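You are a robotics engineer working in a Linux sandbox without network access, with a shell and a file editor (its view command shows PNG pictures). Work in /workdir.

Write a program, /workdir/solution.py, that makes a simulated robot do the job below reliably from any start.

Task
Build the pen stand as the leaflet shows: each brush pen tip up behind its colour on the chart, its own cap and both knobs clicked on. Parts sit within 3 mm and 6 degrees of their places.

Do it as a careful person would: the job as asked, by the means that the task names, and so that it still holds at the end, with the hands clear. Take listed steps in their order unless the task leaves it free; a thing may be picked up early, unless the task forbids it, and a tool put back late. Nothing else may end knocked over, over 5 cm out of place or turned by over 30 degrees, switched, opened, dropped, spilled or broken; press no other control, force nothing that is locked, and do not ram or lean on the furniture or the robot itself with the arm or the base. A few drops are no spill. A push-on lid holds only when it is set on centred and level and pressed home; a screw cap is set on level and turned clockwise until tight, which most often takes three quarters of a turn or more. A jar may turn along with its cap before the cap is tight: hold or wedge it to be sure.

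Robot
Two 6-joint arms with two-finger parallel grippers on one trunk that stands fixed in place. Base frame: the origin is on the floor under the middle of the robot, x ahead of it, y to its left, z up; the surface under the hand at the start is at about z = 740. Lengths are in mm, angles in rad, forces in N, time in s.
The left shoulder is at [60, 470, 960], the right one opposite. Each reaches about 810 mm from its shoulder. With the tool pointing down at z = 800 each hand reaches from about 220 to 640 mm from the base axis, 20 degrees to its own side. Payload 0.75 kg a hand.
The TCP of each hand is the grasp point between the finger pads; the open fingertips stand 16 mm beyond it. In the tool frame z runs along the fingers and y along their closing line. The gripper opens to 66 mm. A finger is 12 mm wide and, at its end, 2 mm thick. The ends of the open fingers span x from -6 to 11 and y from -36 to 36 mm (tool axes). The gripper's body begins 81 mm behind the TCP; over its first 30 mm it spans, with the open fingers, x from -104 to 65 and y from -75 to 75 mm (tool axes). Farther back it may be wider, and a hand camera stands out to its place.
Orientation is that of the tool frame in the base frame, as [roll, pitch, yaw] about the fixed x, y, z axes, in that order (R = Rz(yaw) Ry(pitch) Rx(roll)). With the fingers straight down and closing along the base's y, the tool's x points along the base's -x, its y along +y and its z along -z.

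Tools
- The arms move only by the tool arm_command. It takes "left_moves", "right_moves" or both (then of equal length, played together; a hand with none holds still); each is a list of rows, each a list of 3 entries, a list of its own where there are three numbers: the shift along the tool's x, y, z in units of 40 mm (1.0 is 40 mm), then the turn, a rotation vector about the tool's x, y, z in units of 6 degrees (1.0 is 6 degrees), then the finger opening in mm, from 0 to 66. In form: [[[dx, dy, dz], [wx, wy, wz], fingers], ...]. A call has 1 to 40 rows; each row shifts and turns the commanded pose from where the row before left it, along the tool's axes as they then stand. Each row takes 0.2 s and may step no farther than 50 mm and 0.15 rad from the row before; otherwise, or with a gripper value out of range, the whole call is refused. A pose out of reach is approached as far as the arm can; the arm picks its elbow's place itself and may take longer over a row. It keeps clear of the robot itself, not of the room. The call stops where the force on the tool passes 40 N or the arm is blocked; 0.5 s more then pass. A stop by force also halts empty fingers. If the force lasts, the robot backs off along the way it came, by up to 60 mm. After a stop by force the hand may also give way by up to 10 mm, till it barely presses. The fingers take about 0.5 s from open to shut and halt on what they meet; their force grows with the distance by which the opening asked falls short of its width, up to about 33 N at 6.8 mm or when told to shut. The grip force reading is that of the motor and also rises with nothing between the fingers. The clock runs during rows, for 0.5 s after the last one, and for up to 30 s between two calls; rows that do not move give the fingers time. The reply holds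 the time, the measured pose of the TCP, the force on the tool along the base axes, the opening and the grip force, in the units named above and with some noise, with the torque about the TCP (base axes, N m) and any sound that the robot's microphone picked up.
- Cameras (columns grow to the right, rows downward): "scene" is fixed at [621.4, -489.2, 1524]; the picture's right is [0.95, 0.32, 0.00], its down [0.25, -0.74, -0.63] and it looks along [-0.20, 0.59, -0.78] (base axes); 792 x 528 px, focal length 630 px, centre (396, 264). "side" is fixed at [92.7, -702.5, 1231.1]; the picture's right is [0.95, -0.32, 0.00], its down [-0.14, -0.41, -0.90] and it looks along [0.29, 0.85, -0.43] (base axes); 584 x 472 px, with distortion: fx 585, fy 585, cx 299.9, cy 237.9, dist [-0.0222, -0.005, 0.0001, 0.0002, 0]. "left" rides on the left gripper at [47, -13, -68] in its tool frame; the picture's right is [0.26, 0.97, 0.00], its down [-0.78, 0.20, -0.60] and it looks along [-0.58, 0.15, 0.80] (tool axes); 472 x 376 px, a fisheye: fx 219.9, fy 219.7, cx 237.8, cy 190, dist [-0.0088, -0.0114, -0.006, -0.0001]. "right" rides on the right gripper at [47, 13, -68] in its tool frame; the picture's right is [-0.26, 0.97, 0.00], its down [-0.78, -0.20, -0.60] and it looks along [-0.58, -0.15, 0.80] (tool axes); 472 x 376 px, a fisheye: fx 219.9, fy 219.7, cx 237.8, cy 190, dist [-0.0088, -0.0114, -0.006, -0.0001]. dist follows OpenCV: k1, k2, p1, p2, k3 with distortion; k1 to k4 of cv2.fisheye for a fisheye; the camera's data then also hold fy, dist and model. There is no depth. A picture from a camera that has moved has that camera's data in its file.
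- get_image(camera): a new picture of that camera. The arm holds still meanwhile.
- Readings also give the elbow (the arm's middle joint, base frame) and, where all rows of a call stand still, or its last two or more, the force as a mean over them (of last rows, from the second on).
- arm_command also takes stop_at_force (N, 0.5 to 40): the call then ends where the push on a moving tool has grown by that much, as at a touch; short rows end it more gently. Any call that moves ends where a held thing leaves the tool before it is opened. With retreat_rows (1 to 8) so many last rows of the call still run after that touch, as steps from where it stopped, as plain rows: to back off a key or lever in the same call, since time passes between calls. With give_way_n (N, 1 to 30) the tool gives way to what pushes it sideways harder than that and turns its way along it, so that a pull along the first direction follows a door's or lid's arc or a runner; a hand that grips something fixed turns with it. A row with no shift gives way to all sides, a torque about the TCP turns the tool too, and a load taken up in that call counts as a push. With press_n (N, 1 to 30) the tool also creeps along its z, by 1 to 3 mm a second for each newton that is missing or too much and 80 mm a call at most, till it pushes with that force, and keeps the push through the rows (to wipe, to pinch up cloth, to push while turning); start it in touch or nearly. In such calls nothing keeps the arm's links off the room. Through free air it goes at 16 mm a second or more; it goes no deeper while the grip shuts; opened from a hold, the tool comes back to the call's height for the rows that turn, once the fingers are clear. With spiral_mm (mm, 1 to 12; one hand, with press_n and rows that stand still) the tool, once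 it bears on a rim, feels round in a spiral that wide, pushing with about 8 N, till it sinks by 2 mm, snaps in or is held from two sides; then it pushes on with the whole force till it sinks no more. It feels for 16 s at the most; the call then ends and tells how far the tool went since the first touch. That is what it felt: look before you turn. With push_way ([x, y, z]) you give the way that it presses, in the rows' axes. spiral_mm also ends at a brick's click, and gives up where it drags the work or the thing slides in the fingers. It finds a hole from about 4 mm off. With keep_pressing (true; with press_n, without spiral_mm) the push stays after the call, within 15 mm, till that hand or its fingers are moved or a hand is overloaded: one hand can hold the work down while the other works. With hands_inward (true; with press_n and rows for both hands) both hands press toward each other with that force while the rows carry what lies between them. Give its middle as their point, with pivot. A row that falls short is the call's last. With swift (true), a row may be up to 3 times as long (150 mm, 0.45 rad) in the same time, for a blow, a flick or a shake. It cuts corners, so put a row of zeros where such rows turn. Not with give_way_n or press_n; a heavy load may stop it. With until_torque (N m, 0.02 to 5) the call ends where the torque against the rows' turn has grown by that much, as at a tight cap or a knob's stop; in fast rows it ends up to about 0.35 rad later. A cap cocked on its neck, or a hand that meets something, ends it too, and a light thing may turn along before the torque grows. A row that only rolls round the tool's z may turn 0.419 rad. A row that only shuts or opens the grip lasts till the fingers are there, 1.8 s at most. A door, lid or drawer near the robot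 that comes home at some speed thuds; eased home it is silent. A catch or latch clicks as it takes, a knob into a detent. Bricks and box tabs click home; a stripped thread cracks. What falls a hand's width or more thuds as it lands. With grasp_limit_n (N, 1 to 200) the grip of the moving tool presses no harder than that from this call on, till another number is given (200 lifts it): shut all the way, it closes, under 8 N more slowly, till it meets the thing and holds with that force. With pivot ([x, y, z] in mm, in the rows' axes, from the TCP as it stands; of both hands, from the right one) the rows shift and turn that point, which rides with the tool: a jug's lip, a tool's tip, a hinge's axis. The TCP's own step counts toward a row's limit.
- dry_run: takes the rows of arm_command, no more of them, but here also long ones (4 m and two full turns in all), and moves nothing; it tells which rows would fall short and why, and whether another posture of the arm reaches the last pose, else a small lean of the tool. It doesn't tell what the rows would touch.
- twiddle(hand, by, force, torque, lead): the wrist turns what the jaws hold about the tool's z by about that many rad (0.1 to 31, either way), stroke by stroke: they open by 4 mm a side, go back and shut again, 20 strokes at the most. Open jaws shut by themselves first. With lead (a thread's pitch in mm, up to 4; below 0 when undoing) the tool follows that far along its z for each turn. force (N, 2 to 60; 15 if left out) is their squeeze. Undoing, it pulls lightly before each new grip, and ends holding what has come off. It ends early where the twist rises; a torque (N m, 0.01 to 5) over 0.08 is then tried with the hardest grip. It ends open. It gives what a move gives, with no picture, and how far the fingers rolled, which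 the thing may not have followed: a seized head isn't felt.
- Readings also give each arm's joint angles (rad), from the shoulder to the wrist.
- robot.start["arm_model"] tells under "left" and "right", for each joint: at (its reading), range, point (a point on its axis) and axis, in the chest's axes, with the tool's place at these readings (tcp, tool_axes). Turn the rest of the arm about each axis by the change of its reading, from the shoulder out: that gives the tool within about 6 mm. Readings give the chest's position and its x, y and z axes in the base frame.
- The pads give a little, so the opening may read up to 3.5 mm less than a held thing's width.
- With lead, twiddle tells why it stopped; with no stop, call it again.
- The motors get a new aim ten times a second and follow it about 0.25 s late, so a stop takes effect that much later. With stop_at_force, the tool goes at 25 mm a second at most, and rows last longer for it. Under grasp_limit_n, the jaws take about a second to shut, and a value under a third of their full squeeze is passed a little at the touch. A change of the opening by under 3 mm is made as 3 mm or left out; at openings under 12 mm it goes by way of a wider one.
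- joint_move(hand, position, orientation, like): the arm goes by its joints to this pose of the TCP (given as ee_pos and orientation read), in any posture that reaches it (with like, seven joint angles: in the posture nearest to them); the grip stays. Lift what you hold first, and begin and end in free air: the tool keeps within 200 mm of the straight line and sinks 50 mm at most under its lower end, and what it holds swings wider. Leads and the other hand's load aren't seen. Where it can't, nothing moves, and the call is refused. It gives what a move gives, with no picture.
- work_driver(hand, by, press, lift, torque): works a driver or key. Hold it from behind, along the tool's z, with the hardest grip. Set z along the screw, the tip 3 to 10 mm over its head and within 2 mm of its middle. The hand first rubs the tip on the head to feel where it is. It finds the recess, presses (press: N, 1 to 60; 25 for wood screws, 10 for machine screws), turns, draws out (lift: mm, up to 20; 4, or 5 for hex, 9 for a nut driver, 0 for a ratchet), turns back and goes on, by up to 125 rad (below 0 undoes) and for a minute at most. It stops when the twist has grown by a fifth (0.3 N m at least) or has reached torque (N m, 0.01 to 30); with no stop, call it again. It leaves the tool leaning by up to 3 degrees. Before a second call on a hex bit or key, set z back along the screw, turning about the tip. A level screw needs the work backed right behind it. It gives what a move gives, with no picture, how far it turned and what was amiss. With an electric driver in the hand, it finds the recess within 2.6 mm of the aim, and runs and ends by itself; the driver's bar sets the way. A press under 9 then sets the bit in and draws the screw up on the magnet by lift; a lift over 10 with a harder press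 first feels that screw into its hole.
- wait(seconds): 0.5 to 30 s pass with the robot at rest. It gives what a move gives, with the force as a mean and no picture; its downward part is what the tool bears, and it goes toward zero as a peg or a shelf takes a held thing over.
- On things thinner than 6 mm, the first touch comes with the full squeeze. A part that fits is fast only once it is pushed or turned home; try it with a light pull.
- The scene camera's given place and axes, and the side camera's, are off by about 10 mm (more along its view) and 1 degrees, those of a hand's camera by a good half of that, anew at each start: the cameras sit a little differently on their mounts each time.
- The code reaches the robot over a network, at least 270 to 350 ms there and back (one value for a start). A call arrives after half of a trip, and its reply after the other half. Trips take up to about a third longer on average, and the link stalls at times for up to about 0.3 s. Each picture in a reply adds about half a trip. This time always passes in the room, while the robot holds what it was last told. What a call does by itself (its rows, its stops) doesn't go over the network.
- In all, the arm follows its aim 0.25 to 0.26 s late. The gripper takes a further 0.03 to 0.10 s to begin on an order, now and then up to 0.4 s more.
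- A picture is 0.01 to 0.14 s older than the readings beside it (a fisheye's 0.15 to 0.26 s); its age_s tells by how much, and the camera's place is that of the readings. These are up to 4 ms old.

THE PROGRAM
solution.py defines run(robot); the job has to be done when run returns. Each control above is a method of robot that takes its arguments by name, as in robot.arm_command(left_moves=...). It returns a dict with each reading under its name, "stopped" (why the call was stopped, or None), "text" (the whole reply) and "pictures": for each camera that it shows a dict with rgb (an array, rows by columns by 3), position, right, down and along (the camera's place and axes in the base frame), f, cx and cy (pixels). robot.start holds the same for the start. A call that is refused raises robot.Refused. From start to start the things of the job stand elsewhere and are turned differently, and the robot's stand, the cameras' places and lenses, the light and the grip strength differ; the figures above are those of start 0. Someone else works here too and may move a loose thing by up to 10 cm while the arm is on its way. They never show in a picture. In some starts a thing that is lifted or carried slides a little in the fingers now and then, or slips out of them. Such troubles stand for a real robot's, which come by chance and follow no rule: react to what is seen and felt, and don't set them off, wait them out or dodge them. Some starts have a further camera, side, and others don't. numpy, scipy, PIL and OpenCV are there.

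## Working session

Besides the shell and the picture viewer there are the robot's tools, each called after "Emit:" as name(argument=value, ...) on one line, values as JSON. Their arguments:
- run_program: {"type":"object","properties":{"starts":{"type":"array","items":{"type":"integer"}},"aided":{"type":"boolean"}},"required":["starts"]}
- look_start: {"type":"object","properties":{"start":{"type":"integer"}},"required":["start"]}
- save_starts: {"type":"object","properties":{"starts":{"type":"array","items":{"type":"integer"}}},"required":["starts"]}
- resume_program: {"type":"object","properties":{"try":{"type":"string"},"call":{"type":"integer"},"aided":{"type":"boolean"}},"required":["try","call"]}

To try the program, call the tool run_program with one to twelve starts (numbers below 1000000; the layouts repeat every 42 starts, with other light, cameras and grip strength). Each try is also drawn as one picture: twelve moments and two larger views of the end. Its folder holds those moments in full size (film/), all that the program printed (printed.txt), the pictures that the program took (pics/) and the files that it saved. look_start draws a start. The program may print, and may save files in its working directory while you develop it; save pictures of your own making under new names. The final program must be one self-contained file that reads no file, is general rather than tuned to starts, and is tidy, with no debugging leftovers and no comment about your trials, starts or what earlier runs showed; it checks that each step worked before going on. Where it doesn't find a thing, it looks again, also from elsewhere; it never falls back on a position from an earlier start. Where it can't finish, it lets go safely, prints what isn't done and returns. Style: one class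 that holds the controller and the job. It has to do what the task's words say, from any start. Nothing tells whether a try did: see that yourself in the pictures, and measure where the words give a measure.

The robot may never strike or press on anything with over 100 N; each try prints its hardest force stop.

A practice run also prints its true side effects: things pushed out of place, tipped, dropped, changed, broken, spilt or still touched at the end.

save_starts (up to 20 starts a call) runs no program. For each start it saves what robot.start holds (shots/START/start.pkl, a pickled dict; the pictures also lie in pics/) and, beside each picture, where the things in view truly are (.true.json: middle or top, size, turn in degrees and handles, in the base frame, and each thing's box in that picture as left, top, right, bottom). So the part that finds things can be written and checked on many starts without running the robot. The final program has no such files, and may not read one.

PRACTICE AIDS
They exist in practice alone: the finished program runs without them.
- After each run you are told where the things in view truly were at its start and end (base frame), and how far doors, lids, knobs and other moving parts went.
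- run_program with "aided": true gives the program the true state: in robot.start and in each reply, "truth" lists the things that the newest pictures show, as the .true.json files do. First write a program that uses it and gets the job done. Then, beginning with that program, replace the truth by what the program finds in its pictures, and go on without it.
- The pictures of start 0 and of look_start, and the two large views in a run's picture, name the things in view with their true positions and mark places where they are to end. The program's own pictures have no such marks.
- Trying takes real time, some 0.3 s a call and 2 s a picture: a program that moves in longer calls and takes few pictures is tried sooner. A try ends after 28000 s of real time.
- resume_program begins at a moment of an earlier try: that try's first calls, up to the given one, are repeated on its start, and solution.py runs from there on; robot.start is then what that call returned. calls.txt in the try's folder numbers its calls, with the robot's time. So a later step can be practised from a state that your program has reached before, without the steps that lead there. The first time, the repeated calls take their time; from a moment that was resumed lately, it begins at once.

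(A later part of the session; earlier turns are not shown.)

```bash
cd /workdir && cat src/h_work.py
```

```text
    # ------------------------------------------------------------ taking and putting

    def refit(self, view, node, errors, enough):
        """Fits a node that may have moved since it was seen: by little, or else by more."""
        before, last = self.belief(), self.pose(node)
        for k, error in enumerate(errors):
            self.loosen(node, error)
            share = self.match(view, node, enough + 0.12 * k)
            if share is None or share >= enough + 0.12 * k:
                if norm((self.pose(node) - last)[:3, 3]) < 22:
                    return share
                share = 0
            self.believe(before)
        return min(share, enough - 0.01)

    def sight_landmarks(self, view, but=None):
        """Fits the foot, and the deck that sways on it. Gives if they are where they should be."""
        shares = [self.refit(view, self.foot, (np.zeros(6), spread((3, 3, 0), (0, 0, 1))), 0.65)]
        if self.deck.parent is self.foot and self.deck is not but:
            usual = shift(0, ROW_Y, DECK_Z) @ turn("z", np.pi * (self.deck.local[0, 0] < 0))
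            self.fade(self.deck, usual, 0.85, SWAY)
            shares.append(self.refit(view, self.deck, (np.zeros(6), 3.5 * SWAY), 0.65))
        self.note('marks', shares)
        return shares[0] is None or max(share or 0 for share in shares) > 0.45

    def holder(self, part):
        return next((hand for hand, arm in self.arms.items() if arm.holds is part), None)

    def travel_to(self, hand, tool):
        q = inverse(hand, tool, REACH + 8)
        if q is None:
            raise Trouble(f"the {hand} arm does not reach there")
        self.rest(OTHER[hand])
        self.travel(hand, q)

    def take(self, part, hold):
        hand, arm, width = hold.hand, self.arms[hold.hand], hold.grip.width

        def tool(way):
            return self.backed_off(self.pose(part) @ hold.on_part, way)

        arm.opening = min(width + 30, OPEN)
        self.travel_to(hand, tool(55))
        # The chart shows edge-on to the hand that takes it.
        least = 0.45 if part is self.chart else 0.55
        errors = [resting_error(part.shape, self.pose(part), mm, degrees, 0.2)
                  for mm, degrees in ((1, 0.7), (7, 3))]
        shares = [self.refit(self.take_view(hand), part, errors, least)]
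        arm.opening = width + hold.gape
        if shares[0] is None or shares[0] >= least:
            self.glide(hand, tool(22), 12)
            shares.append(self.match(self.take_view(hand), part, least))
        shares = [share for share in shares if share is not None]
        self.note('look', part, shares)
        if max(shares, default=0) < least + 0.15 or min(shares) < least:
            part.misses.append(self.middle(part))
            raise Lost(part)
        for way, tolerance in ((22, spread((5, 3, 6), 3)), (0, spread((1.8, 1.5, 1.5), 2))):
            if (abs(self.steer(hand, arm.tool, tool(way), tolerance)) > 2.2 * tolerance).any():
                raise Trouble(f"the {hand} hand does not get to the {part.name}")
        self.set_fingers(hand, 0)
        part.source = self.pose(part)
        held = inv(self.pose(arm.tool)) @ self.pose(part) @ hold.spin
        off = between(inv(hold.grip.pose), held) * (1, 0, 1, 0, 1, 0)
        self.assume(part, arm.tool, inv(hold.grip.pose) @ motion(off), np.zeros(6))
        arm.holds, arm.grip = part, hold.grip
        self.check_grip(hand)
        self.allow_slip(hand, 0.7, 1.0, sideways=0.3)
        self.rise(hand, hold.station.entry + 8)
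        self.track(hand, landmarks=False)

    def gripping(self, hand):
        arm = self.arms[hand]
        return max(arm.grip.width - 4.5, 1.5) < arm.width < arm.grip.width + 3

    def check_grip(self, hand):
        if not self.gripping(hand):
            raise Lost(self.arms[hand].holds)

    def allow_slip(self, hand, mm, degrees, sideways=0.05, forced=False):
        """Admits that a held part may have slid or pivoted between the finger pads."""
        part = self.arms[hand].holds
        carry = adjoint(inv(part.local) @ shift(2.5, 0, 8))
        if not forced:  # a stubby part has no lever to pivot by
            degrees *= min(np.ptp(part.shape.solid.cloud, axis=0).max() / 70, 1) ** 2
        error = spread((mm, sideways, mm), (2 * sideways, degrees, 2 * sideways))
        carry[5] *= not part.shape.round
        self.cov[part.at, part.at] += carry @ np.diag(error ** 2) @ carry.T

    def track(self, hand, eye=None, landmarks=True):
        """Measures anew how a part sits in a hand. Gives if the foot is where it should be."""
        part = self.arms[hand].holds
        self.check_grip(hand)
        view = self.take_view(eye or hand)
        sighted = not landmarks or self.sight_landmarks(view)
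        before, fits = self.belief(), []
        for mm, degrees, unlikely in ((0.15, 0.25, 0), (2, 0.5, 0.05), (2, 4, 0.12), (7, 12, 0.2)):
            self.allow_slip(hand, mm, degrees)
            # The chart shows edge-on to its own hand's camera, and is easily mistaken there.
            enough = 0.85 if part is self.chart and eye is None else 0.6 + unlikely
            share = self.match(view, part, enough) or 0
            if share >= enough:
                fits.append((share - unlikely, self.belief()))
            self.believe(before)
            if share > 0.88:
                break
        if fits:
            self.believe(max(fits, key=lambda fit: fit[0])[1])
        elif eye is None:
            self.allow_slip(hand, 1, 2)
        self.note('track', view, part, self.landmarks(), [round(float(f[0]), 2) for f in fits])
        return sighted

    def doubt(self, part):
        """How unsure it is, in mm, where the end of a held part is over the foot."""
        _, rows = self.relation(self.foot, part)
        lever = 0 if part.shape.round else 100
        weights = np.square([1, 1, 0.5, 25, 25 + lever / 3, lever])
        return np.sqrt(np.diag(rows @ self.cov @ rows.T) @ weights)

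    def landmarks(self):
        return [node for node in (self.foot, self.deck) if self.foot in (node, node.parent)]

    def watch(self, part, hold):
        """Has the other hand's camera measure a held part over its place."""
        other = OTHER[hold.hand]
        point = apply(hold.station.pose, (0, 0, hold.station.entry + 15))
        if self.go_to_see(other, point, [part, *self.landmarks()], lambda: 3 * self.doubt(part),
                          (150, 200, 270, 350),
                          keep_off=[(self.moving_solid(hold.hand), hold.tool)]):
            self.track(hold.hand, other)

    def seat_of(self, hold, height=0.0):
        """The pose of a held part at a height over its station, leaning as the deck does."""
        seat = shift(z=height) @ hold.station.on_foot
        if self.deck.parent is self.foot and abs(seat[1, 3] - ROW_Y) < 1:
            x = seat[0, 3]
            sway = np.clip(apply(self.deck.local, (x * self.deck.local[0, 0], 0, 8)) - (x, ROW_Y, 0), -1, 1)
            lean = motion((0, 0, 0, -sway[1] / 50, sway[0] / 50, 0))
            seat = shift(x, ROW_Y) @ lean @ shift(-x, -ROW_Y) @ seat
        return self.pose(self.foot) @ seat @ hold.spin

    def height(self, part, hold):
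        """How far the held part still has to go down, where it is gripped."""
        return (self.pose(self.arms[hold.hand].tool) - self.seat_of(hold) @ inv(part.local))[2, 3]

    def sink(self, part, hold, rims, floor=-6.0):
        """Lowers a held part till it bears on something, by short steps where it may touch."""
        height = self.height(part, hold)
        while height > floor + 1:
            ahead = max([rim for rim in rims if rim < height + 3], default=0)
            goal = max(min(height - 4, ahead + 3), floor)
            self.glide(hold.hand, self.seat_of(hold, goal) @ inv(part.local), 6, learn=False)
            self.note('down', part, self.seat_of(hold))
            last, height = height, self.height(part, hold)
            if last - height < 0.35 * min(last - goal, 4):
                break
        return height

    def put(self, part, hold, fussy=True):
        """Sets a held part into a station and lets go of it."""
        hand, entry = hold.hand, hold.station.entry
        self.loosen(self.foot, spread((0.4, 0.4, 0), (0, 0, 0.1)))
        self.travel_to(hand, self.seat_of(hold, entry + 25) @ inv(part.local))
        if not self.track(hand) and entry:
            raise Lost(self.foot)
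        if fussy and abs(between(hold.grip.pose, inv(part.local)) / spread(4, 6)).max() > 1:
            raise Trouble(f"the {part.name} slid in the fingers")
        self.glide(hand, self.seat_of(hold, entry + 10) @ inv(part.local))
        self.track(hand)
        if entry:
            self.insert(part, hold)
            self.release(hand, hold.gape)
        else:
            self.sink(part, hold, ())
            self.release(hand, hold.gape)
            rest = self.seat_of(hold)
            rest[:2, 3] = part.local[:2, 3]
            self.assume(part, None, rest, resting_error(part.shape, rest, 2, 3))

    def displace(self, part, way):
        """Takes a held part to be farther this way, in the base frame, than the pictures say."""
        part.local = inv(self.pose(part.parent)) @ shift(*way) @ self.pose(part)

    def insert(self, part, hold):
        """Leads a held part into or onto its seat: a pen through the deck, then into the foot."""
        hand, self.clicked = hold.hand, False
        if part in self.pens:
            self.enter(part, hold, hold.station.entry, HOLE_DEPTH + 7, HOLE_DEPTH + 16)
            self.track(hand)
            self.enter(part, hold, HOLE_DEPTH, -6, 3)
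        else:
            self.enter(part, hold, hold.station.entry, 0 if part is self.chart else -6, part.shape.snap + 3)
        if part is self.chart:
            to_the_end = shift(-np.sign(hold.spin[2, 0]) * 6.5)
            self.glide(hand, self.seat_of(hold) @ to_the_end @ inv(part.local), 3, learn=False)
            self.note('down', part, self.seat_of(hold))
        for force in (12, 18, 24) if part.shape.snap else ():
            if not self.clicked:
                self.push(hand, force)
                self.note('down', part, self.seat_of(hold))
        if self.height(part, hold) > part.shape.snap + 6:
            raise Trouble(f"the {part.name} came up again")
        self.relax(hand)

    def enter(self, part, hold, rim, floor, home):
        """Lowers a held part from above a rim toward a floor, till it is below a height, home.

        Where it bears on something, it is pressed lightly, lined up anew, or feels round.
        Later tries go beside the seat, first the way that the cameras see worst.
        """
        hand, shape, top = hold.hand, part.shape, rim
        tolerance = spread((0.8, 0.8, 2), (0.9, 0.9, 3 if shape.round else 0.35))
        for attempt, aside in enumerate([(0, 0)] * 3 + [(0, 1), (0, -1), (1, 0), (-1, 0), (0, 0)]):
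            if attempt:
                self.allow_slip(hand, 0.7, 2)
                self.glide(hand, shift(z=7) @ self.pose(self.arms[hand].tool), learn=False)
                self.track(hand)
            if self.doubt(part) > (0.7 if attempt else 1.3):
                self.watch(part, hold)
            rows = self.relation(self.foot, part)[1][:2]
            ways = self.pose(part)[:3, :2] @ np.linalg.eigh(rows @ self.cov @ rows.T)[1]
            aside = ways @ aside * (2.2 if shape.round else 1.5)
            self.displace(part, aside)
            self.steer(hand, part, self.seat_of(hold, rim + 4), tolerance)
            self.note('above', part, self.seat_of(hold, rim + 4))
            height = self.sink(part, hold, shape.rims, floor)
            if height > home:
                # A part that is long below the fingers would pivot in them as it feels round.
                if attempt >= shape.pecks and top < DECK_Z:
                    self.feel_in(hand)
                    self.note('felt', part, self.seat_of(hold))
                else:
                    self.push(hand, 5)
                    self.note('pushed', part, self.seat_of(hold))
                sank, height = height - self.height(part, hold), self.height(part, hold)
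                if sank > 2:
                    off = (self.seat_of(hold) - self.pose(part))[:3, 3] * (1, 1, 0)
                    self.displace(part, off * shape.round * (norm(off) < 4))
                    height = self.sink(part, hold, shape.rims, floor)
            if height < home:
                return
            self.displace(part, -aside)
            rim = min(level for level in (*shape.rims, top) if level > min(height - 5, top - 1))
        raise Trouble(f"the {part.name} does not go in")

    def feel_in(self, hand):
        """Searches round a rim under light pressure till the held part sinks in."""
        arm = self.arms[hand]
        down = -self.pose(arm.tool)[2, :3]
        if not self.order(hand, [arm.aim] * 2, press_n=4, spiral_mm=3, push_way=down.tolist()):
            self.anchor(hand)
        self.loosen(self.foot, spread((0.6, 0.6, 0), (0, 0, 0.2)))
        self.allow_slip(hand, 0.7, 2, forced=True)
        self.track(hand)

    def release(self, hand, gape, unevenness=3.0):
        """Eases the grip so that the part settles, opens the fingers and backs off."""
        arm = self.arms[hand]
        part, pose = arm.holds, self.pose(arm.holds)
        self.set_fingers(hand, 0, 2)
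        self.set_fingers(hand, arm.grip.width + gape, 2)
        arm.holds = None
        self.assume(part, None, pose, resting_error(part.shape, pose, 2, 3, unevenness))
        self.loosen(self.foot, spread((1, 1, 0), (0, 0, 0.3)))
        self.glide(hand, self.backed_off(self.pose(arm.tool), 55), learn=False)
        self.set_fingers(hand, arm.opening)

    def nudge(self, part):
        """Presses on top of a part with shut fingertips, harder each time, till it clicks."""
        station = self.station(part.shape, self.pose(part))
        _, holds = self.best_leg([station], product(HANDS, part.shape.nudges), self.obstacles(part))
        if not holds:
            raise Trouble(f"no finger reaches the top of the {part.name}")
        hand, arm = holds[0].hand, self.arms[holds[0].hand]

        def tool(height):
            return shift(z=height) @ self.pose(part) @ holds[0].on_part

        arm.opening = 0.0
        self.travel_to(hand, tool(22))
        view = self.take_view(hand)
        self.sight_landmarks(view)
        self.match(view, part)
        self.steer(hand, arm.tool, tool(5), spread(1.3, 3))
        self.glide(hand, tool(-2), 4, learn=False)
        for force in (14, 20, 26):
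            if not self.clicked:
                self.push(hand, force)
                self.note('push', force, self.clicked, between(tool(0), self.pose(arm.tool))[:3])
        self.rise(hand, 30)
        self.loosen(self.foot, spread((1, 1, 0), (0, 0, 0.3)))
        return hand
```

```bash
cd /workdir && cat src/i_job.py
```

```text
    # ------------------------------------------------------------ the job

    def furnish(self):
        """Marks the racks, the leaflet's easel and the ground beside the kit as taken."""
        found = [part for part in self.parts if part.local is not None]
        self.furniture = [(part.shape.rack, part.local) for part in found
                          if part.shape.rack and part.local[2, 3] > TABLE + 2.5
                          and (part not in self.pens or part.local[2, 3] > TABLE + 13)]
        x, y = self.foot.local[:2, 3]
        cloud = np.vstack([apply(part.local, part.shape.solid.cloud) for part in found])
        right, left = cloud[:, 1].min() - 35, cloud[:, 1].max() + 35
        beside = cloud[(cloud[:, 0] > x + 140) & (cloud[:, 1] < y - 150), 1]
        edge = beside.max(initial=y - 330) + 20
        easel = (oblong(x + 160, x + 400, edge, y + 280, 0), oblong(x + 315, x + 400, edge, y + 280, 270))
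        zones = solid(easel, block(x - 260, x + 400, left, 900, 0, 35),
                      block(x - 30, x + 400, left + 40, 900, 0, 115),
                      block(x - 260, x + 400, -900, right, 0, 40),
                      block(x + 40, x + 400, -900, right, 0, 60),
                      block(x + 10, x + 400, -900, np.clip(right, y - 438, y - 400), 0, 95), pitch=20)
        self.furniture += [(STAND, np.eye(4)), (zones, shift(z=TABLE))]
        knobs = [knob.local[:3, 3] for knob in self.knobs if knob in found and knob.local[2, 3] > TABLE + 10]
        if len(knobs) == 2:
            dx, dy, _ = (knobs[0] - knobs[1]) * np.sign(knobs[0][1] - knobs[1][1])
            self.furniture.append((KNOB_RACK, shift(*np.mean(knobs, 0)) @ turn("z", -np.arctan2(dx, dy))))
        caps = np.array([cap.local[:2, 3] for cap in self.caps
                         if cap in found and cap.local[2, 2] > 0.9 and cap.local[2, 3] > TABLE + 5])
        if len(caps) > 1:
            caps = caps[np.argsort(caps[:, 1])]
            way, span = unit(caps[-1] - caps[0]), round(norm(caps[-1] - caps[0]) / 40)
            for k in range(span - 6, 7):
                self.furniture.append((PEG, shift(*caps[0] + 40 * k * way, TABLE)
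                                       @ turn("z", -np.arctan2(*way))))

    def look_around(self, x, y, span=45):
        """Close pictures of a place on the table, from the nearer free hand."""
        hand = min(HANDS, key=lambda hand: (bool(self.arms[hand].holds), y * SIDE[hand]))
        self.arms[hand].opening = OPEN
        self.rest(OTHER[hand])
        return [self.prepare(self.overview(hand, x + dx, y + dy, 215))
                for dx, dy in ((-30, -span), (40, 0), (-30, span))]

    def locate(self, part):
        """Finds a part: where it was last, then all over the table, then lying askew."""
        near, places = part.last, [part.last]
        views = self.look_around(*near)
        if self.find(part, views, near, 700) > SURE:
            return
        views += [self.prepare(view) for view in self.survey()]
        for _, pose in candidates(part.shape, views, near, 700)[:8]:
            if len(places) < 3 and min(norm(pose[:2, 3] - places, axis=1)) > 70:
                places.append(pose[:2, 3])
                views += self.look_around(*places[-1])
        quality, belief = self.find(part, views, near, 700), self.belief()
        if quality < SURE and self.find(part, views, near, 700, 7) < quality + 0.08:
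            self.believe(belief)
            if not quality:
                raise Trouble(f"the {part.name} is not to be seen")

    def locate_foot(self):
        """Finds the foot again after it was moved, by guesses ever farther from where it was."""
        last, fits = self.foot.local, []
        offsets = sorted(product(range(-120, 121, 24), repeat=2), key=norm)
        for view in self.look_around(*last[:2, 3]):
            self.adopt(view.reading)
            before = self.belief()
            for x, y in offsets:
                self.assume(self.foot, None, last @ shift(x, y), spread((12, 12, 0.3), (0.1, 0.1, 6)))
                share = self.match(view, self.foot, 0.7) or 0
                if share >= 0.7:
                    fits.append((share + (self.match(view, self.foot, 0.7) or 0), self.belief()))
                self.believe(before)
                if fits and fits[-1][0] > 1.92:
                    break
            if max((fit[0] for fit in fits), default=0) > 1.7:
                break
        if fits:
            self.believe(max(fits, key=lambda fit: fit[0])[1])
        self.adopt(self.reading)
        if not fits:
            raise Trouble("the foot is not to be seen")

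    def explore(self):
        """Finds the foot and all the parts of the kit."""
        views, qualities = self.calibrate(), {}
        for group in ([self.deck], [self.chart], self.pens, self.pillars, self.knobs, self.caps):
            for part in group:
                part.last = self.foot.local[:2, 3]
                qualities[part] = self.find(part, views, part.last)
            places = [self.middle(part)[:2] for part in group if qualities[part]]
            if len(places) > 2:
                near = np.median(places, 0)
                views = views + self.look_around(*near, 100)
                for part in group:
                    part.last, qualities[part] = near, self.find(part, views, near, 700)
        self.note('found', *[f'{p.name} {q:.2f}' for p, q in qualities.items() if q < 1.1])
        self.furnish()
        for part, quality in qualities.items():
            if quality < SURE:
                with suppress(Trouble):  # it is searched for again when its turn comes
                    self.locate(part)
                self.furnish()

    def recover(self, trouble):
        """Gets the hands clear after a step went wrong, and forgets where lost things were."""
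        lost = [trouble.part] if isinstance(trouble, Lost) else []
        for hand, arm in self.arms.items():
            if arm.holds and not self.gripping(hand):
                lost.append(arm.holds)
                self.set_fingers(hand, min(max(arm.width, arm.grip.width) + 10, OPEN))
                self.assume(arm.holds, None, self.pose(arm.holds), np.zeros(6))
                arm.holds = None
        for part in set(lost) - {self.foot}:
            part.last = self.middle(part)[:2]
            part.parent = part.local = None
        for hand, arm in self.arms.items():
            tool = self.pose(arm.tool)
            if (clearance(self.moving_solid(hand), tool, self.surroundings(hand)) < 15
                    or isinstance(trouble, Blocked) and trouble.hand == hand):
                self.rise(hand, arm.holds.shape.entry + 20 if arm.holds else 40)
        if self.foot in lost:
            self.locate_foot()

    def go_to_see(self, hand, point, nodes, doubt, reaches, **options):
        """Takes a free hand to where a picture leaves the least doubt. Gives if there is a way."""
        self.arms[hand].opening = OPEN
        q = self.vantage(hand, point, nodes, doubt, reaches, **options)
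        if q is None or self.route(hand, q) is None:
            return False
        self.travel(hand, q)
        return True

    def sight(self, hand, cap, face):
        """How large the face at an end of a cap shows to a camera."""
        eye = self.pose(self.arms[hand].camera)[:3, 3]
        free = ~hidden(eye, apply(face, ring(6, 0)), gather(self.solids([cap], hand)))
        eye = apply(inv(face), eye)
        return free.mean() ** 3 * max(-unit(eye)[2], 0) ** 2 * 150 / norm(eye)

    def orient(self, cap):
        """Finds out which end of a cap is the open one, by the shade in its hollow."""
        free = [hand for hand in HANDS if not self.arms[hand].holds]
        for sign, end in ((1, np.eye(4)), (-1, CAP_REVERSED)):
            face = self.pose(cap) @ end
            for hand in sorted(free, key=lambda hand: face[:3, 2] @ (shoulder(hand) - face[:3, 3])):
                if abs(cap.odds) >= 1:
                    break
                if OTHER[hand] in free:
                    self.rest(OTHER[hand])
                if self.go_to_see(hand, face[:3, 3], [], lambda: 1 - 12 * self.sight(hand, cap, face),
                                  (115, 140, 170, 210), rolls=(-60, 0, 60), limit=0):
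                    view = self.take_view(hand)
                    share = self.match(view, cap, 0.7) or 0
                    self.note('end', view, cap, end, self.sight(hand, cap, face))
                    if share >= 0.7:
                        seen = self.relation(self.arms[hand].camera, cap)[0] @ end
                        weight = 20 * min(self.sight(hand, cap, face), 0.5)
                        cap.odds += sign * weight * (hollowness(view, seen) - 0.15)
        self.note('odds', cap.odds)
        if cap.odds < 0:
            carry = adjoint(inv(CAP_REVERSED))
            self.cov[cap.at] = carry @ self.cov[cap.at]
            self.cov[:, cap.at] = self.cov[:, cap.at] @ carry.T
            cap.local, cap.odds = cap.local @ CAP_REVERSED, -cap.odds

    def seated(self, part, place, hand):
        """Checks by sight whether a part sits at its place or hangs above it."""
        error = spread((0.8, 0.8, 1), (1.2, 1.2, 0 if part.shape.round else 0.2))
        views, fits = [], []
        for eye in (hand, hand, OTHER[hand]):
            self.assume(part, self.foot, place, error)
            if views:
                self.rest(OTHER[eye])
                if not self.go_to_see(eye, self.middle(part), [self.foot, part],
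                                      lambda: 3 * self.doubt(part), (150, 200, 270)):
                    continue
            views.append(self.take_view(eye))
            self.sight_landmarks(views[-1], but=part)
            before, fits = self.belief(), []
            for hang in (np.eye(4), *part.shape.hangs):
                self.assume(part, self.foot, place @ hang, error)
                shares = [self.rematch(view, part) for view in views]
                shares = [share for share in shares if share is not None] or [0]
                fits.append(Record(mean=np.mean(shares), best=max(shares), belief=self.belief()))
                self.believe(before)
            fits[0].mean += 0.3 if self.clicked and part.shape.snap else 0.03
            self.note('seated', views[-1], part, fits)
            if fits[0].best > 0.7 and all(fits[0].mean > fit.mean + 0.1 for fit in fits[1:]):
                break
        likeliest = max(fits, key=lambda fit: fit.mean)
        self.believe(likeliest.belief)
        if likeliest.best < 0.6:
            raise Lost(part)
        return likeliest is fits[0]

    def install(self, part, place):
        """Takes a part to its place on the foot, over stopovers and mishaps."""
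        self.shunned = []
        for _ in range(12):
            if part.local is None:
                self.locate(part)
            if part in self.caps and part.odds < 1:
                self.orient(part)
            goal = self.station(part.shape, self.pose(self.foot) @ place, part.shape.entry,
                                spins=CHART_ENTRIES if part is self.chart else None)
            hold = self.plan(part, goal)
            self.note('plan', part, hold, hold.station is goal)
            try:
                if not self.holder(part):
                    self.take(part, hold)
                    continue
                self.put(part, hold)
                if hold.station is not goal:
                    continue
                seat = place if part is self.chart else place @ hold.spin
                done = self.seated(part, seat, hold.hand)
                if part.shape.snap and not self.clicked:
                    done = self.seated(part, seat, self.nudge(part))
                if done:
                    return
            except (Trouble, self.robot.Refused) as trouble:
                self.note('TROUBLE', trouble)
                self.recover(trouble)
            self.shunned.append(hold)
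        raise Trouble(f"the {part.name} does not get to its place")

    def put_aside(self, part):
        """Frees the hand that holds a part: puts that on the table, or where it came from."""
        scene, hand = self.obstacles(part), self.holder(part)
        tool = frame(self.pose(self.arms[hand].tool)[:3, :3])
        lowest = apply(tool, self.moving_solid(hand).cloud)[:, 2].min()
        as_it_is = shift(z=1 - lowest) @ tool @ part.local
        for station in (*self.stopovers(part, scene), self.station(part.shape, part.source),
                        *self.free_places(part.shape, [as_it_is], scene)):
            if self.holder(part):
                _, holds = self.best_leg([station], self.as_held(hand), scene)
                try:
                    if holds:
                        self.put(part, holds[0], fussy=False)
                except (Trouble, self.robot.Refused) as trouble:
                    self.recover(trouble)
        if self.holder(part):
            raise Trouble(f"there is no place to put the {part.name} down")

    def steps(self):
        """The steps of the leaflet, each a list of parts with their places on the foot."""
        ends = sorted(PILLAR_X, key=lambda x: -x * self.foot.local[1, 0])
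        pillars, knobs = (sorted(pair, key=lambda part: 0 if part.local is None else -part.local[1, 3])
                          for pair in (self.pillars, self.knobs))
        return [[(pillar, shift(x, ROW_Y, -PEG_LENGTH)) for pillar, x in zip(pillars, ends)],
                [(self.deck, shift(0, ROW_Y, DECK_Z))],
                [(knob, shift(x, ROW_Y, DECK_Z + DECK_THICKNESS)) for knob, x in zip(knobs, ends)],
                [(self.chart, shift(0, SLOT_Y, -HOLE_DEPTH))],
                [(pen, shift(x, ROW_Y, -HOLE_DEPTH)) for pen, x in zip(self.pens, PEN_X)],
                [(cap, shift(x, ROW_Y, CAP_Z)) for cap, x in zip(self.caps, PEN_X)]]

    def carry_out(self, step):
        """Installs the parts of a step. One that gives trouble is tried again after the others."""
        for part, place in 2 * step:
            try:
                if part not in self.done:
                    self.install(part, place)
                    self.done.append(part)
            except (Trouble, self.robot.Refused) as trouble:
                print(f"Trouble: {trouble}.")
                if self.holder(part):
                    self.put_aside(part)
        return all(part in self.done for part, _ in step)

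    def build(self):
        try:
            self.explore()
            for step in self.steps():
                if not self.carry_out(step):
                    break
        except (Trouble, self.robot.Refused) as trouble:
            print(f"Trouble: {trouble}.")
        for hand in HANDS:
            try:
                self.rest(hand)
            except (Trouble, self.robot.Refused) as trouble:
                print(f"The {hand} hand stays where it is: {trouble}.")
        missing = [part.name for part in self.parts if part not in self.done]
        print("Not in place: " + ", ".join(missing) if missing else "The pen stand is built.")
```

```bash
cd /workdir && cat src/a_geometry.py
```

```text
"""Builds the pen stand with two arms, guided by the two hand cameras.

Models of the parts are fitted to the edges in the pictures. One Kalman filter
holds the places of all parts along with the errors of the joints and of the
camera mounts, so the robot calibrates itself while it works. Lengths are in mm,
poses are 4 x 4 matrices, and a small motion is a shift followed by a rotation
vector, both in the axes of the thing that moves.
"""
from contextlib import suppress
from functools import lru_cache
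from itertools import product
from types import SimpleNamespace

import cv2
import numpy as np
from numpy import radians
from numpy.linalg import inv, norm
from scipy.linalg import block_diag
from scipy.spatial import ConvexHull
from scipy.spatial.transform import Rotation

TABLE = 740.0
HANDS = ("left", "right")
OTHER = {"left": "right", "right": "left"}
SIDE = {"left": -1.0, "right": 1.0}
OPEN = 66.0


class Record(SimpleNamespace):
    """A bag of values that equals only itself."""
    __eq__, __ne__, __hash__ = object.__eq__, object.__ne__, object.__hash__


class Trouble(Exception):
    """A step did not work out."""


class Lost(Trouble):
    """A part is not where it was thought to be."""

    def __init__(self, part):
        super().__init__(f"the {part.name} is not where it should be")
        self.part = part


class Blocked(Trouble):
    """A hand has met something on its way."""

    def __init__(self, hand):
        super().__init__(f"the {hand} hand has met something")
        self.hand = hand


# ---------------------------------------------------------------- poses

def frame(axes=np.eye(3), origin=(0, 0, 0)):
    pose = np.eye(4)
    pose[:3, :3], pose[:3, 3] = axes, origin
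    return pose


def shift(x=0.0, y=0.0, z=0.0):
    return frame(origin=(x, y, z))


def turn(axis, angle):
    i, j = {"x": (1, 2), "y": (2, 0), "z": (0, 1)}[axis]
    pose = np.eye(4)
    pose[i, i] = pose[j, j] = np.cos(angle)
    pose[j, i], pose[i, j] = np.sin(angle), -np.sin(angle)
    return pose


def motion(step):
    return frame(cv2.Rodrigues(np.array(step[3:], float))[0], step[:3])


def between(a, b):
    """The motion that takes pose a to pose b."""
    step = inv(a) @ b
    return np.r_[step[:3, 3], Rotation.from_matrix(step[:3, :3]).as_rotvec()]


def adjoint(pose):
    """Carries a small motion from the axes of a pose to those it is given in."""
    x, y, z = pose[:3, 3]
    out = block_diag(pose[:3, :3], pose[:3, :3])
    out[:3, 3:] = np.array([[0, -z, y], [z, 0, -x], [-y, x, 0]]) @ pose[:3, :3]
    return out


def apply(pose, points):
    return np.asarray(points) @ pose[:3, :3].T + pose[:3, 3]


def unit(vectors):
    return vectors / (norm(vectors, axis=-1, keepdims=True) + 1e-12)


def spread(mm, degrees):
    """Standard deviations of a pose, one or three for the shift and for the turn."""
    return np.r_[np.ones(3) * mm, np.ones(3) * radians(degrees)]


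# ---------------------------------------------------------------- the arms

UPPER_ARM, FOREARM, WRIST_TO_TCP, ELBOW_BEND = 305.9, 300.0, 199.7, 0.197
LOWEST = np.array([-3.0, -1.75, 0.1, -2.9, 0.25, -2.9])
HIGHEST = np.array([3.0, 1.19, 3.0, 2.9, 2.1, 2.9])
REACH = 596.0
STIFFNESS = 1000 * np.array([280, 280, 220, 120, 140, 100])  # N mm per rad


def shoulder(hand):
    return np.array([60.0, -470.0 * SIDE[hand], 960.0])


def links(hand, q):
    """The frames at the six joints, and the tool's pose."""
    side = SIDE[hand]
    steps = (shift(*shoulder(hand)) @ turn("z", side * q[0]),
             turn("y", q[1] + ELBOW_BEND),
             shift(z=UPPER_ARM) @ turn("y", q[2] - ELBOW_BEND),
             shift(z=FOREARM) @ turn("z", side * q[3]),
             turn("y", q[4]), turn("z", side * q[5]), shift(z=WRIST_TO_TCP))
    frames = [steps[0]]
    for step in steps[1:]:
        frames.append(frames[-1] @ step)
    return frames


def forward(hand, q):
    return links(hand, q)[-1]


def jacobian(hand, q):
    """The tool's small motion for a turn of each joint."""
    *joints, tool = links(hand, q)
    up, across = np.array([0, 0, 0, 0, 0, SIDE[hand]]), np.array([0, 0, 0, 0, 1, 0])
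    back = inv(tool)
    return np.array([adjoint(back @ joint) @ axis for joint, axis in
                     zip(joints, (up, across, across, up, across, up))]).T


def inverse(hand, tool, reach=REACH):
    """Joint angles for a pose of the tool, or None if there are none."""
    side = SIDE[hand]
    x, y, z = wrist = tool[:3, 3] - WRIST_TO_TCP * tool[:3, 2] - shoulder(hand)
    span = norm(wrist)
    if not 170 < span < reach:
        return None
    heading, pitch = np.arctan2(y, x), np.arctan2(np.hypot(x, y), z)
    excess = UPPER_ARM ** 2 - FOREARM ** 2
    upper = pitch - np.arccos((span ** 2 + excess) / (2 * UPPER_ARM * span)) - ELBOW_BEND
    lower = pitch + np.arccos((span ** 2 - excess) / (2 * FOREARM * span))
    m = (turn("z", heading) @ turn("y", lower)).T @ tool
    q = np.array([side * heading, upper, lower - upper, side * np.arctan2(m[1, 2], m[0, 2]),
                  np.arccos(np.clip(m[2, 2], -1, 1)), side * np.arctan2(m[2, 1], -m[2, 0])])
    slack = 0.1 * (reach > REACH)
    return q if (q > LOWEST - slack).all() and (q < HIGHEST + slack).all() else None


def approach(hand, q, tool):
    """Joint angles near q that bring the tool to a pose near its own, as far as they can."""
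    weights = 1 / spread(1, 0.5)
    for _ in range(4):
        slopes = jacobian(hand, q) * weights[:, None]
        wanted = between(forward(hand, q), tool) * weights
        step = np.linalg.solve(slopes.T @ slopes + 30 * np.eye(6), slopes.T @ wanted)
        q = q + np.clip(step, -0.1, 0.1)
        q[2] = max(q[2], ELBOW_BEND + 0.15)
    return q


def play(hand, q):
    """Where the joints come to rest from their aim after turning forward, and backward."""
    frames = links(hand, q)
    load = np.hypot(*(np.mean([frames[k][:2, 3] for k in (2, 3, 6)], 0) - shoulder(hand)[:2]))
    sag = radians([0, load / 340 - 0.6, 0, 0, 0.15, 0])
    friction = radians([0.12, load / 690 + 0.22, 0.36, 0.12, 0.15, 0.12])
    return np.array([sag - friction, sag + friction])


def pointing(heading, lean, roll=0.0):
    """The tool leaning from straight down toward a heading, all in degrees."""
    return (turn("z", radians(heading)) @ turn("y", radians(180 - lean))
            @ turn("z", radians(roll)))


def rest_posture(hand):
    return inverse(hand, shift(340, -330 * SIDE[hand], 1000) @ pointing(0, 10))


def subdivided(hand, a, b, pace):
    """Postures from after a up to b, no farther apart than one row may step."""
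    probes = [forward(hand, q) for q in np.linspace(a, b, 5)]
    steps = np.array([between(*pair) for pair in zip(probes, probes[1:])])
    count = max(4 * norm(steps[:, :3], axis=1).max() / pace, abs(b - a).max() / 0.18,
                4 * norm(steps[:, 3:], axis=1).max() / 0.125)
    return np.linspace(a, b, int(count) + 2)[1:]
```

```bash
cd /workdir && cat src/g_plan.py && cat dev/exp.py && cat dev/sum.sh dev/ed.py dev/stress.py
```

```text
    # ------------------------------------------------------------ planning

    def station(self, shape, pose, entry=0.0, tilts=(0,), spins=None):
        """A place for a part, with the turns from there that serve as well."""
        angles = range(0, 360, 15 if shape.round else 180 if shape is DECK else 360)
        spins = spins or [turn("z", radians(angle)) for angle in angles]
        return Record(pose=pose, on_foot=inv(self.pose(self.foot)) @ pose, entry=entry, holds={},
                      turns=list(product(spins, tilts)))

    def holds(self, station, hand, grip):
        """The ways for a hand to have a grip on a part at a station, the handiest first."""
        if (hand, grip) not in station.holds:
            found = station.holds[hand, grip] = []
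            for spin, tilt in station.turns:
                tool = station.pose @ spin @ grip.pose
                if tilt:
                    pivot = frame(station.pose[:3, :3], apply(tool, (0, 0, 10)))
                    tool = pivot @ turn("x", radians(tilt)) @ inv(pivot) @ tool
                handy = tool[2, 2] < 0.1 + grip.slack / 10 and spin[2, 0] * grip.pose[0, 3] <= 0
                q = inverse(hand, tool, REACH + grip.slack) if handy else None
                if q is not None:
                    # The straighter the elbow, the less steady the aim.
                    cost = (0.09 / np.sin((q[2] - ELBOW_BEND) / 2) ** 2 + np.exp((0.4 - q[4]) / 0.15)
                            + np.exp((q[4] - 2.1) / 0.1) + 0.1 * (q[3] ** 2 + q[5] ** 2)
                            + (1 + tool[2, 2]) + tilt ** 2 / 40 + (spin[2, 0] / 0.08) ** 2)
                    cost += sum(5 * np.exp(-norm(between(failed.tool, tool) / spread(40, 25)) ** 2)
                                for failed in self.shunned if failed.hand == hand)
                    found.append(Record(hand=hand, grip=grip, station=station, spin=spin,
                                        tool=tool, q=q, cost=cost, gape=None,
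                                        on_part=inv(station.pose) @ tool))
            found.sort(key=lambda hold: hold.cost)
        return station.holds[hand, grip]

    @staticmethod
    def backed_off(tool, way):
        """The tool's pose on its way from a hold: back along its fingers and upward."""
        return shift(*way * unit((0, 0, 0.6) - tool[:3, 2])) @ tool

    def check_room(self, hold, scene):
        """Chooses how wide the fingers open for a hold, and adds what tightness costs."""
        grip, entry = hold.grip, hold.station.entry
        tools = [hold.tool, self.backed_off(hold.tool, 15), self.backed_off(hold.tool, 55),
                 shift(z=entry / 2 + 8) @ hold.tool, shift(z=entry + 25) @ hold.tool]
        hold.gape, cost = 0, np.inf
        postures = [inverse(hold.hand, tool, REACH + 4 + grip.slack) for tool in tools]
        if all(q is not None and abs(q - hold.q).max() < 1.2 for q in postures):
            body = gather([(gripper(grip.width + 8, fingers=False), np.eye(4))])
            room = min(clearance(body, tool, scene) for tool in tools)
            for gape in (16, 10, 6) if room > 4 - grip.slack else ():
                fingers = gather([(gripper(grip.width + gape, False), np.eye(4))])
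                gap = min(clearance(fingers, tool, scene) for tool in tools)
                price = 6 / gape + np.exp((8 - room) / 4) + 1.5 * np.exp(-gap / 1.2)
                if gap > -1 - grip.slack and price < cost:
                    hold.gape, cost = gape, price
        hold.cost += cost

    def best_hold(self, station, hand, grip, scene, limit):
        best = None
        for hold in self.holds(station, hand, grip):
            if hold.gape is None and hold.cost < limit:
                self.check_room(hold, scene)
            if hold.cost < limit:
                best, limit = hold, hold.cost
        return best

    def best_leg(self, stations, options, scene):
        """The hand and grip that best serve at all these stations: their cost, and the holds."""
        bounds = [(grip.cost + sum(min((hold.cost for hold in self.holds(station, hand, grip)),
                                       default=np.inf) for station in stations), hand, grip)
                  for hand, grip in options]
        best, limit = [], 40.0
        for bound, hand, grip in sorted(bounds, key=lambda entry: entry[0]):
            holds, cost = [], grip.cost
            for station in stations if bound < limit else ():
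                hold = self.best_hold(station, hand, grip, scene, limit - cost)
                if not hold:
                    break
                holds, cost = holds + [hold], cost + hold.cost
            if len(holds) == len(stations):
                best, limit = holds, cost
        return (limit if best else np.inf), best

    def as_held(self, hand):
        arm = self.arms[hand]
        return [(hand, Record(pose=inv(arm.holds.local), width=arm.grip.width, cost=0, slack=3))]

    def stopovers(self, part, scene):
        """Places between the arms where a part can wait for another grip."""
        if part in self.pillars:
            return [self.station(PILLAR, self.pose(self.foot) @ shift(x, ROW_Y, -PEG_LENGTH), PEG_LENGTH)
                    for x in PEN_X[1::2]]
        return self.free_places(part.shape, part.shape.stopovers, scene)

    def free_places(self, shape, rests, scene):
        """Stations on the bare table before the foot, for each of these ways to rest there."""
        x, y = self.foot.local[:2, 3]
        spots = np.array(list(product(x + np.arange(-220, -50, 12), y + np.arange(-270, 100, 12),
                                      [TABLE + 4])))
        stations = []
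        for rest in rests:
            body = apply(rest, shape.solid.cloud)[::9] * (1, 1, 0)
            room = np.min([np.minimum(distance(spots + at, scene), 30) for at in body], 0)
            room[spots[:, 0] + body[:, 0].min() < x - 235] = 0
            worth = room - 0.1 * np.hypot(spots[:, 0] - 200, 1.5 * spots[:, 1])
            for _ in range(2 if len(rests) > 1 else 3):
                if (room > 12).any():
                    spot = spots[np.argmax(np.where(room > 12, worth, -np.inf))]
                    stations.append(self.station(shape, shift(*spot[:2], TABLE) @ rest))
                    room[norm(spots - spot, axis=1) < 60] = 0
        return stations

    def obstacles(self, part):
        tools = [arm.tool for arm in self.arms.values()]
        return gather(self.solids(but=[part, *tools]) + self.furniture)

    def plan(self, part, goal):
        """The next hold on a part's way to a goal: to take it or, if it is held, to put it."""
        scene, anyhow = self.obstacles(part), list(product(HANDS, part.shape.grips))
        start, choices = [], [anyhow]
        if self.holder(part):
            choices = [self.as_held(self.holder(part))]
        else:
            tilts = (0, -4, 4, -8, 8, -13, 13, -18, 18) if part is self.chart else (0,)
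            lift = max(12, part.shape.entry * (part.parent is self.foot))
            start = [self.station(part.shape, self.pose(part), lift, tilts)]
            choices.append([(hand, Record(**{**vars(grip), "slack": 2})) for hand, grip in anyhow])
        for options in choices:
            least, best = self.best_leg(start + [goal], options, scene)
            for stop in self.stopovers(part, scene) if least > 14 else ():
                cost, holds = self.best_leg(start + [stop], options, scene)
                if cost + 4 < least:
                    cost += 4 + min(self.best_leg([stop, goal], anyhow, scene)[0], 50)
                    if cost < least:
                        least, best = cost, holds
            if best:
                return best[0]
        raise Trouble(f"no grip takes the {part.name} to its place")

import sys; sys.path[:0]=['/workdir/dev']
from tap import *
import os
def err(ps,node,goal):
    T=ps.pose(node); e=between(goal,T); return np.r_[T[:3,3]-goal[:3,3],np.degrees(goal[:3,:3]@e[3:])]
def f(x):
    if isinstance(x,np.ndarray): return '['+' '.join(f'{v:.1f}' for v in x.ravel())+']'
    if isinstance(x,float): return f'{x:.2f}'
    return str(x)
class Dev(PenStand):
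    base=0; todo=[]; ends=[]
    def n(s): return s.robot.n+s.base
    def log(s,*a): open('notes.txt','a').write(f'[{s.n()}] '+' '.join(map(f,a))+'\n')
    def note(s,tag,*a):
        if tag=='track':
            view,part,marks,fits=a; s.picture(view,[*marks,part]); h=s.holder(part); e=between(inv(s.arms[h].grip.pose),part.local)
            return s.log(' track',view.hand[0],*[f'{n.name[0]}{r or 0:.2f}' for n,r in s.shown if n is not part],fits,np.r_[e[:3],np.degrees(e[3:])],'doubt',s.doubt(part),'w',s.arms[h].width,s.truth(part))
        if tag=='marks': s.marks=a[0]; return
        if tag=='look':
            s.picture(s.last,a[:1]); return s.log(' look',s.last.hand[0],a[0].name,*[float(x) for x in a[1]],s.truth(a[0]))
        if tag in('above','down','felt','in','pushed'):
            h=s.holder(a[0]); return s.log(' ',tag,err(s,*a),'F',s.force(h))
        if tag=='plan':
            part,hold,fin=a; g=hold.grip.pose
            return s.log('plan',part.name,'put' if s.holder(part) else 'take','GOAL' if fin else '',hold.hand,'grip',np.degrees(np.arccos(-g[2,2])),g[:3,3],'lean',np.degrees(np.arccos(-hold.tool[2,2])),'q',np.degrees(hold.q).round(),'gape',hold.gape,'cost',hold.cost)
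        if tag=='seated':
            view,part,fits=a; b=s.belief(); s.believe(fits[0].belief); s.picture(view,[s.foot,part]); t=s.truth(part); s.believe(b)
            return s.log(' seated',view.hand[0],part.name,*[float(x.mean) for x in fits],s.clicked,t)
        if tag=='end':
            view,cap,end,sight=a; s.ends.append((s.n(),cap.name,view.lens,s.relation(s.arms[view.hand].camera,cap)[0],end,sight,s.shown[-1][1],s.pose(cap),s.robot.log[-1][2].get('truth')))
            return s.log(' end',view.hand[0],cap.name,sight,s.shown[-1][1])
        s.log(tag,*a)
        if tag=='TROUBLE': print(s.n(),str(a[0])[:70])
    def order(s,hand,*a,**k):
        r=super().order(hand,*a,**k)
        t=[l[:90] for l in s.reading['text'].splitlines() if not l.startswith(('left','right','chest','time','stops so'))]
        if t: s.log('   TEXT',t)
        return r
    def truth(s,part):
        T=s.robot.log[-1][2].get('truth') or []; c=apply(s.pose(part),(part.shape.solid.cloud.max(0)+part.shape.solid.cloud.min(0))/2)
        key=part.name.replace(' pen',' brush pen').replace(' cap',' brush pen cap')
        T=[t for t in T if t['name'].endswith(key)]
        if not T: return ''
        t=min(T,key=lambda t:norm(c-t['centre'])); return f"true {[int(v) for v in t['centre']]} t{t.get('tilt')} est {f(c)}"
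    def take_view(s,hand):
        s.shown=[]; s.last=super().take_view(hand); s.seen.append((s.n(),hand,s.flat(),{h:(a.width,a.holds and s.nodes.index(a.holds)) for h,a in s.arms.items()})); return s.last
    def flat(s):
        c,n,a=s.belief(); return c.astype('f4'),[(p if p is None or isinstance(p,str) else s.nodes.index(p),l) for p,l in n],a
    def unflat(s,b): s.believe((b[0].astype(float),[(s.nodes[p] if isinstance(p,int) else p,l) for p,l in b[1]],b[2]))
    def match(s,view,node,*a,**k):
        r=super().match(view,node,*a,**k); s.shown.append((node,r)); return r
    def picture(s,view,nodes):
        im=draw(s,view,nodes); cv2.putText(im,f'{s.n()} {view.hand} '+' '.join(f'{n.name} {x or 0:.2f}' for n,x in s.shown),(5,25),0,.8,(0,255,255),2)
        cv2.imwrite(f'look_{s.n():04d}.jpg',im[...,::-1],[1,80])
    def force(s,h): return np.array(s.reading.get(h+'_mean force') or s.reading[h+'_ft_force'])
    def install(s,part,place):
        if not s.holder(part): s.snaps[s.n()]=s.snapshot(part)
        super().install(part,place); s.log('=== done',part.name,round(s.reading['time']))
    def snapshot(s,part):
        ix=lambda n:n if n is None or isinstance(n,str) else s.nodes.index(n)
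        return dict(part=s.nodes.index(part),cov=s.cov.copy(),nodes=[(ix(n.parent),n.local) for n in s.nodes],furniture=s.furniture,
            arms={h:{k:np.copy(v) if isinstance(v,np.ndarray) else v for k,v in vars(a).items() if k in('q','width','opening','offsets','aim','more_play')} for h,a in s.arms.items()},
            lenses=s.lenses,more=[{k:v for k,v in vars(n).items() if k in('last','misses','source','odds')} for n in s.nodes],steps=[(ix(p),T) for p,T in s.todo])
    def restore(s,S):
        s.cov=S['cov']; s.furniture=S['furniture']; s.lenses=S['lenses']
        for n,(p,l) in zip(s.nodes,S['nodes']): n.parent=s.nodes[p] if isinstance(p,int) else p; n.local=l
        for n,m in zip(s.nodes,S.get('more',())): vars(n).update(m)
        for h,a in s.arms.items(): vars(a).update(S['arms'][h])
        s.todo=[(s.nodes[i],T) for i,T in S['steps']]
        return [p for p,_ in s.todo].index(s.nodes[S['part']])
    def carry_out(s,step): super().carry_out(step); return all(p in s.done for p,_ in step if p in(s.deck,*s.pillars))
    def find(s,part,views,*a):
        q=super().find(part,views,*a)
        if s.todo: s.log(' find',part.name,len(views),float(q),*([s.truth(part),'up',part.local[2,2]] if q else []))
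        return q
    def steps(s):
        S=super().steps(); s.todo=sum(S,[]); return S
def main(robot,upto=99,resume=None,hook=None):
    tap=Tap(robot); t0=time.time()
    if resume:
        S=pickle.load(open(f'/workdir/runs/{resume[0]}/snaps.pkl','rb'))[resume[1]]; tap.start={**robot.start,'pictures':S['lenses']}
    ps=Dev(tap); ps.snaps={}; ps.seen=[]; ps.shown=[]
    try:
        if resume: ps.base=resume[1]; k=ps.restore(S)
        elif upto==99: ps.build(); k=99
        else: ps.explore(); ps.steps(); k=0
        if hook: hook(ps)
        for st in ps.todo[k:upto]: ps.carry_out([st])
    except Exception: traceback.print_exc(file=sys.stdout,limit=-3)
    print('calls',tap.n,'real',round(time.time()-t0),'robot',round(tap.spent),'cpu',round(time.process_time()),'MB',resource.getrusage(0).ru_maxrss//1024)
    pickle.dump(ps.snaps,open('snaps.pkl','wb')); tap.dump(base=ps.base,seen=ps.seen,belief=ps.flat(),ends=ps.ends)
#!/bin/bash
for d in /workdir/runs/$1_*; do echo "== $(basename $d) done $(grep -c '=== done' $d/notes.txt) felt $(grep -c felt $d/notes.txt) push $(grep -c '] push' $d/notes.txt)"; grep -E "TROU|found| find|odds|TEXT" $d/notes.txt | grep -v -E "heard: (snap|click)'\]|first touch" | cut -c1-${2:-130} | head -${3:-14}; done
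import glob
def sub(a,b,f=None,n=1):
    fs=[x for x in sorted(glob.glob('/workdir/src/*.py')) if a in open(x).read()]
    assert len(fs)==1,(fs,a)
    s=open(fs[0]).read(); assert n!=1 or s.count(a)==1,(s.count(a),a); open(fs[0],'w').write(s.replace(a,b))
def method(name,text):
    import re
    for x in sorted(glob.glob('/workdir/src/*.py')):
        s=open(x).read(); m=re.search(r'^    def '+name+r'\(.*?(?=^    (def |@|# ---)|\Z)',s,re.S|re.M)
        if m: open(x,'w').write(s[:m.start()]+(text.strip('\n')+'\n\n' if text else '')+s[m.end():]); return
    assert 0,name
from exp import *
VAR={0:'P1',24:'P1',39:'P2',19:'P2',4:'P3',28:'P4',17:'P4',35:'P3'}
def stress(ps):
    start=int(os.getcwd().split('start')[-1]); rng=np.random.default_rng(start); variant=VAR[start]; v=variant[0]
    part,place=ps.todo[0]
    if v=='G': place=shift(np.sign(place[0,3])*64,ROW_Y,-12)
    ps.carry_out([(part,place)]); k=0; t0=ps.reading['time']
    while ps.reading['time']<t0+950:
        view=ps.take_view('left'); ps.sight_landmarks(view)
        station=ps.station(PILLAR,ps.pose(part),12); grips=[g for g in PILLAR.grips if g.width==18 and 33<g.pose[2,3]<44]
        _,holds=ps.best_leg([station],product(HANDS,grips),ps.obstacles(part)); h=holds[0]; hand=h.hand; arm=ps.arms[hand]
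        arm.opening=30; ps.travel_to(hand,ps.backed_off(h.tool,40)); view=ps.take_view(hand); ps.loosen(ps.foot,spread((4,4,0),(0,0,1.5))); ps.sight_landmarks(view); ps.loosen(part,spread((1,1,0),0)); ps.match(view,part)
        tool=ps.pose(part)@h.on_part; ps.steer(hand,arm.tool,tool,spread(2,2))
        noisy=lambda z:shift(*rng.normal(0,1.,2),z)@tool@motion([0,0,0,*rng.normal(0,.015,3)])
        for c in range(14):
            k+=1; stop=None; w=16.6
            try:
                ps.glide(hand,shift(z=1)@tool,6,learn=False); ps.set_fingers(hand,0); w=arm.width; z0=ps.pose(arm.tool)[2,3]; dz=z0-tool[2,3]
                ps.glide(hand,noisy(dz+5),6,learn=False); z=[ps.pose(arm.tool)[2,3]-z0]; goal=noisy(dz-3)
                ps.glide(hand,goal,6,learn=False); z.append(ps.pose(arm.tool)[2,3]-z0)
                if z[-1]>0.3: ps.glide(hand,shift(z=-1)@goal,6,learn=False); z.append(ps.pose(arm.tool)[2,3]-z0)
                if variant in('P3','P4'): ps.relax(hand,3 if variant=='P3' else 5); z.append(ps.pose(arm.tool)[2,3]-z0)
                if variant in('P2','P3'): ps.set_fingers(hand,0,2); z.append(ps.pose(arm.tool)[2,3]-z0)
                ps.set_fingers(hand,30); stop=ps.reading['stopped']; z.append(ps.pose(arm.tool)[2,3]-z0); ps.log('z',np.array(z))
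            except Trouble: stop=1
            odd=stop or abs(w-16.6)>=1.5 or 'thud' in str(ps.reading.get('heard'))
            if odd or c==13:
                T=ps.robot.get_image(camera='scene')['truth']; t=min([t for t in T if t['name']=='pillar'],key=lambda t:norm(ps.middle(part)-t['centre']))
                if odd or t['tilt']>6 or abs(t['centre'][2]-787)>2.5: print(variant,'BAD cycle',k,'call',ps.n(),w,str(stop)[:70],t['centre'],t['tilt']); ps.set_fingers(hand,40); ps.rise(hand,60); return
        ps.set_fingers(hand,30); ps.rise(hand,50)
    print(variant,'ok',k)
```

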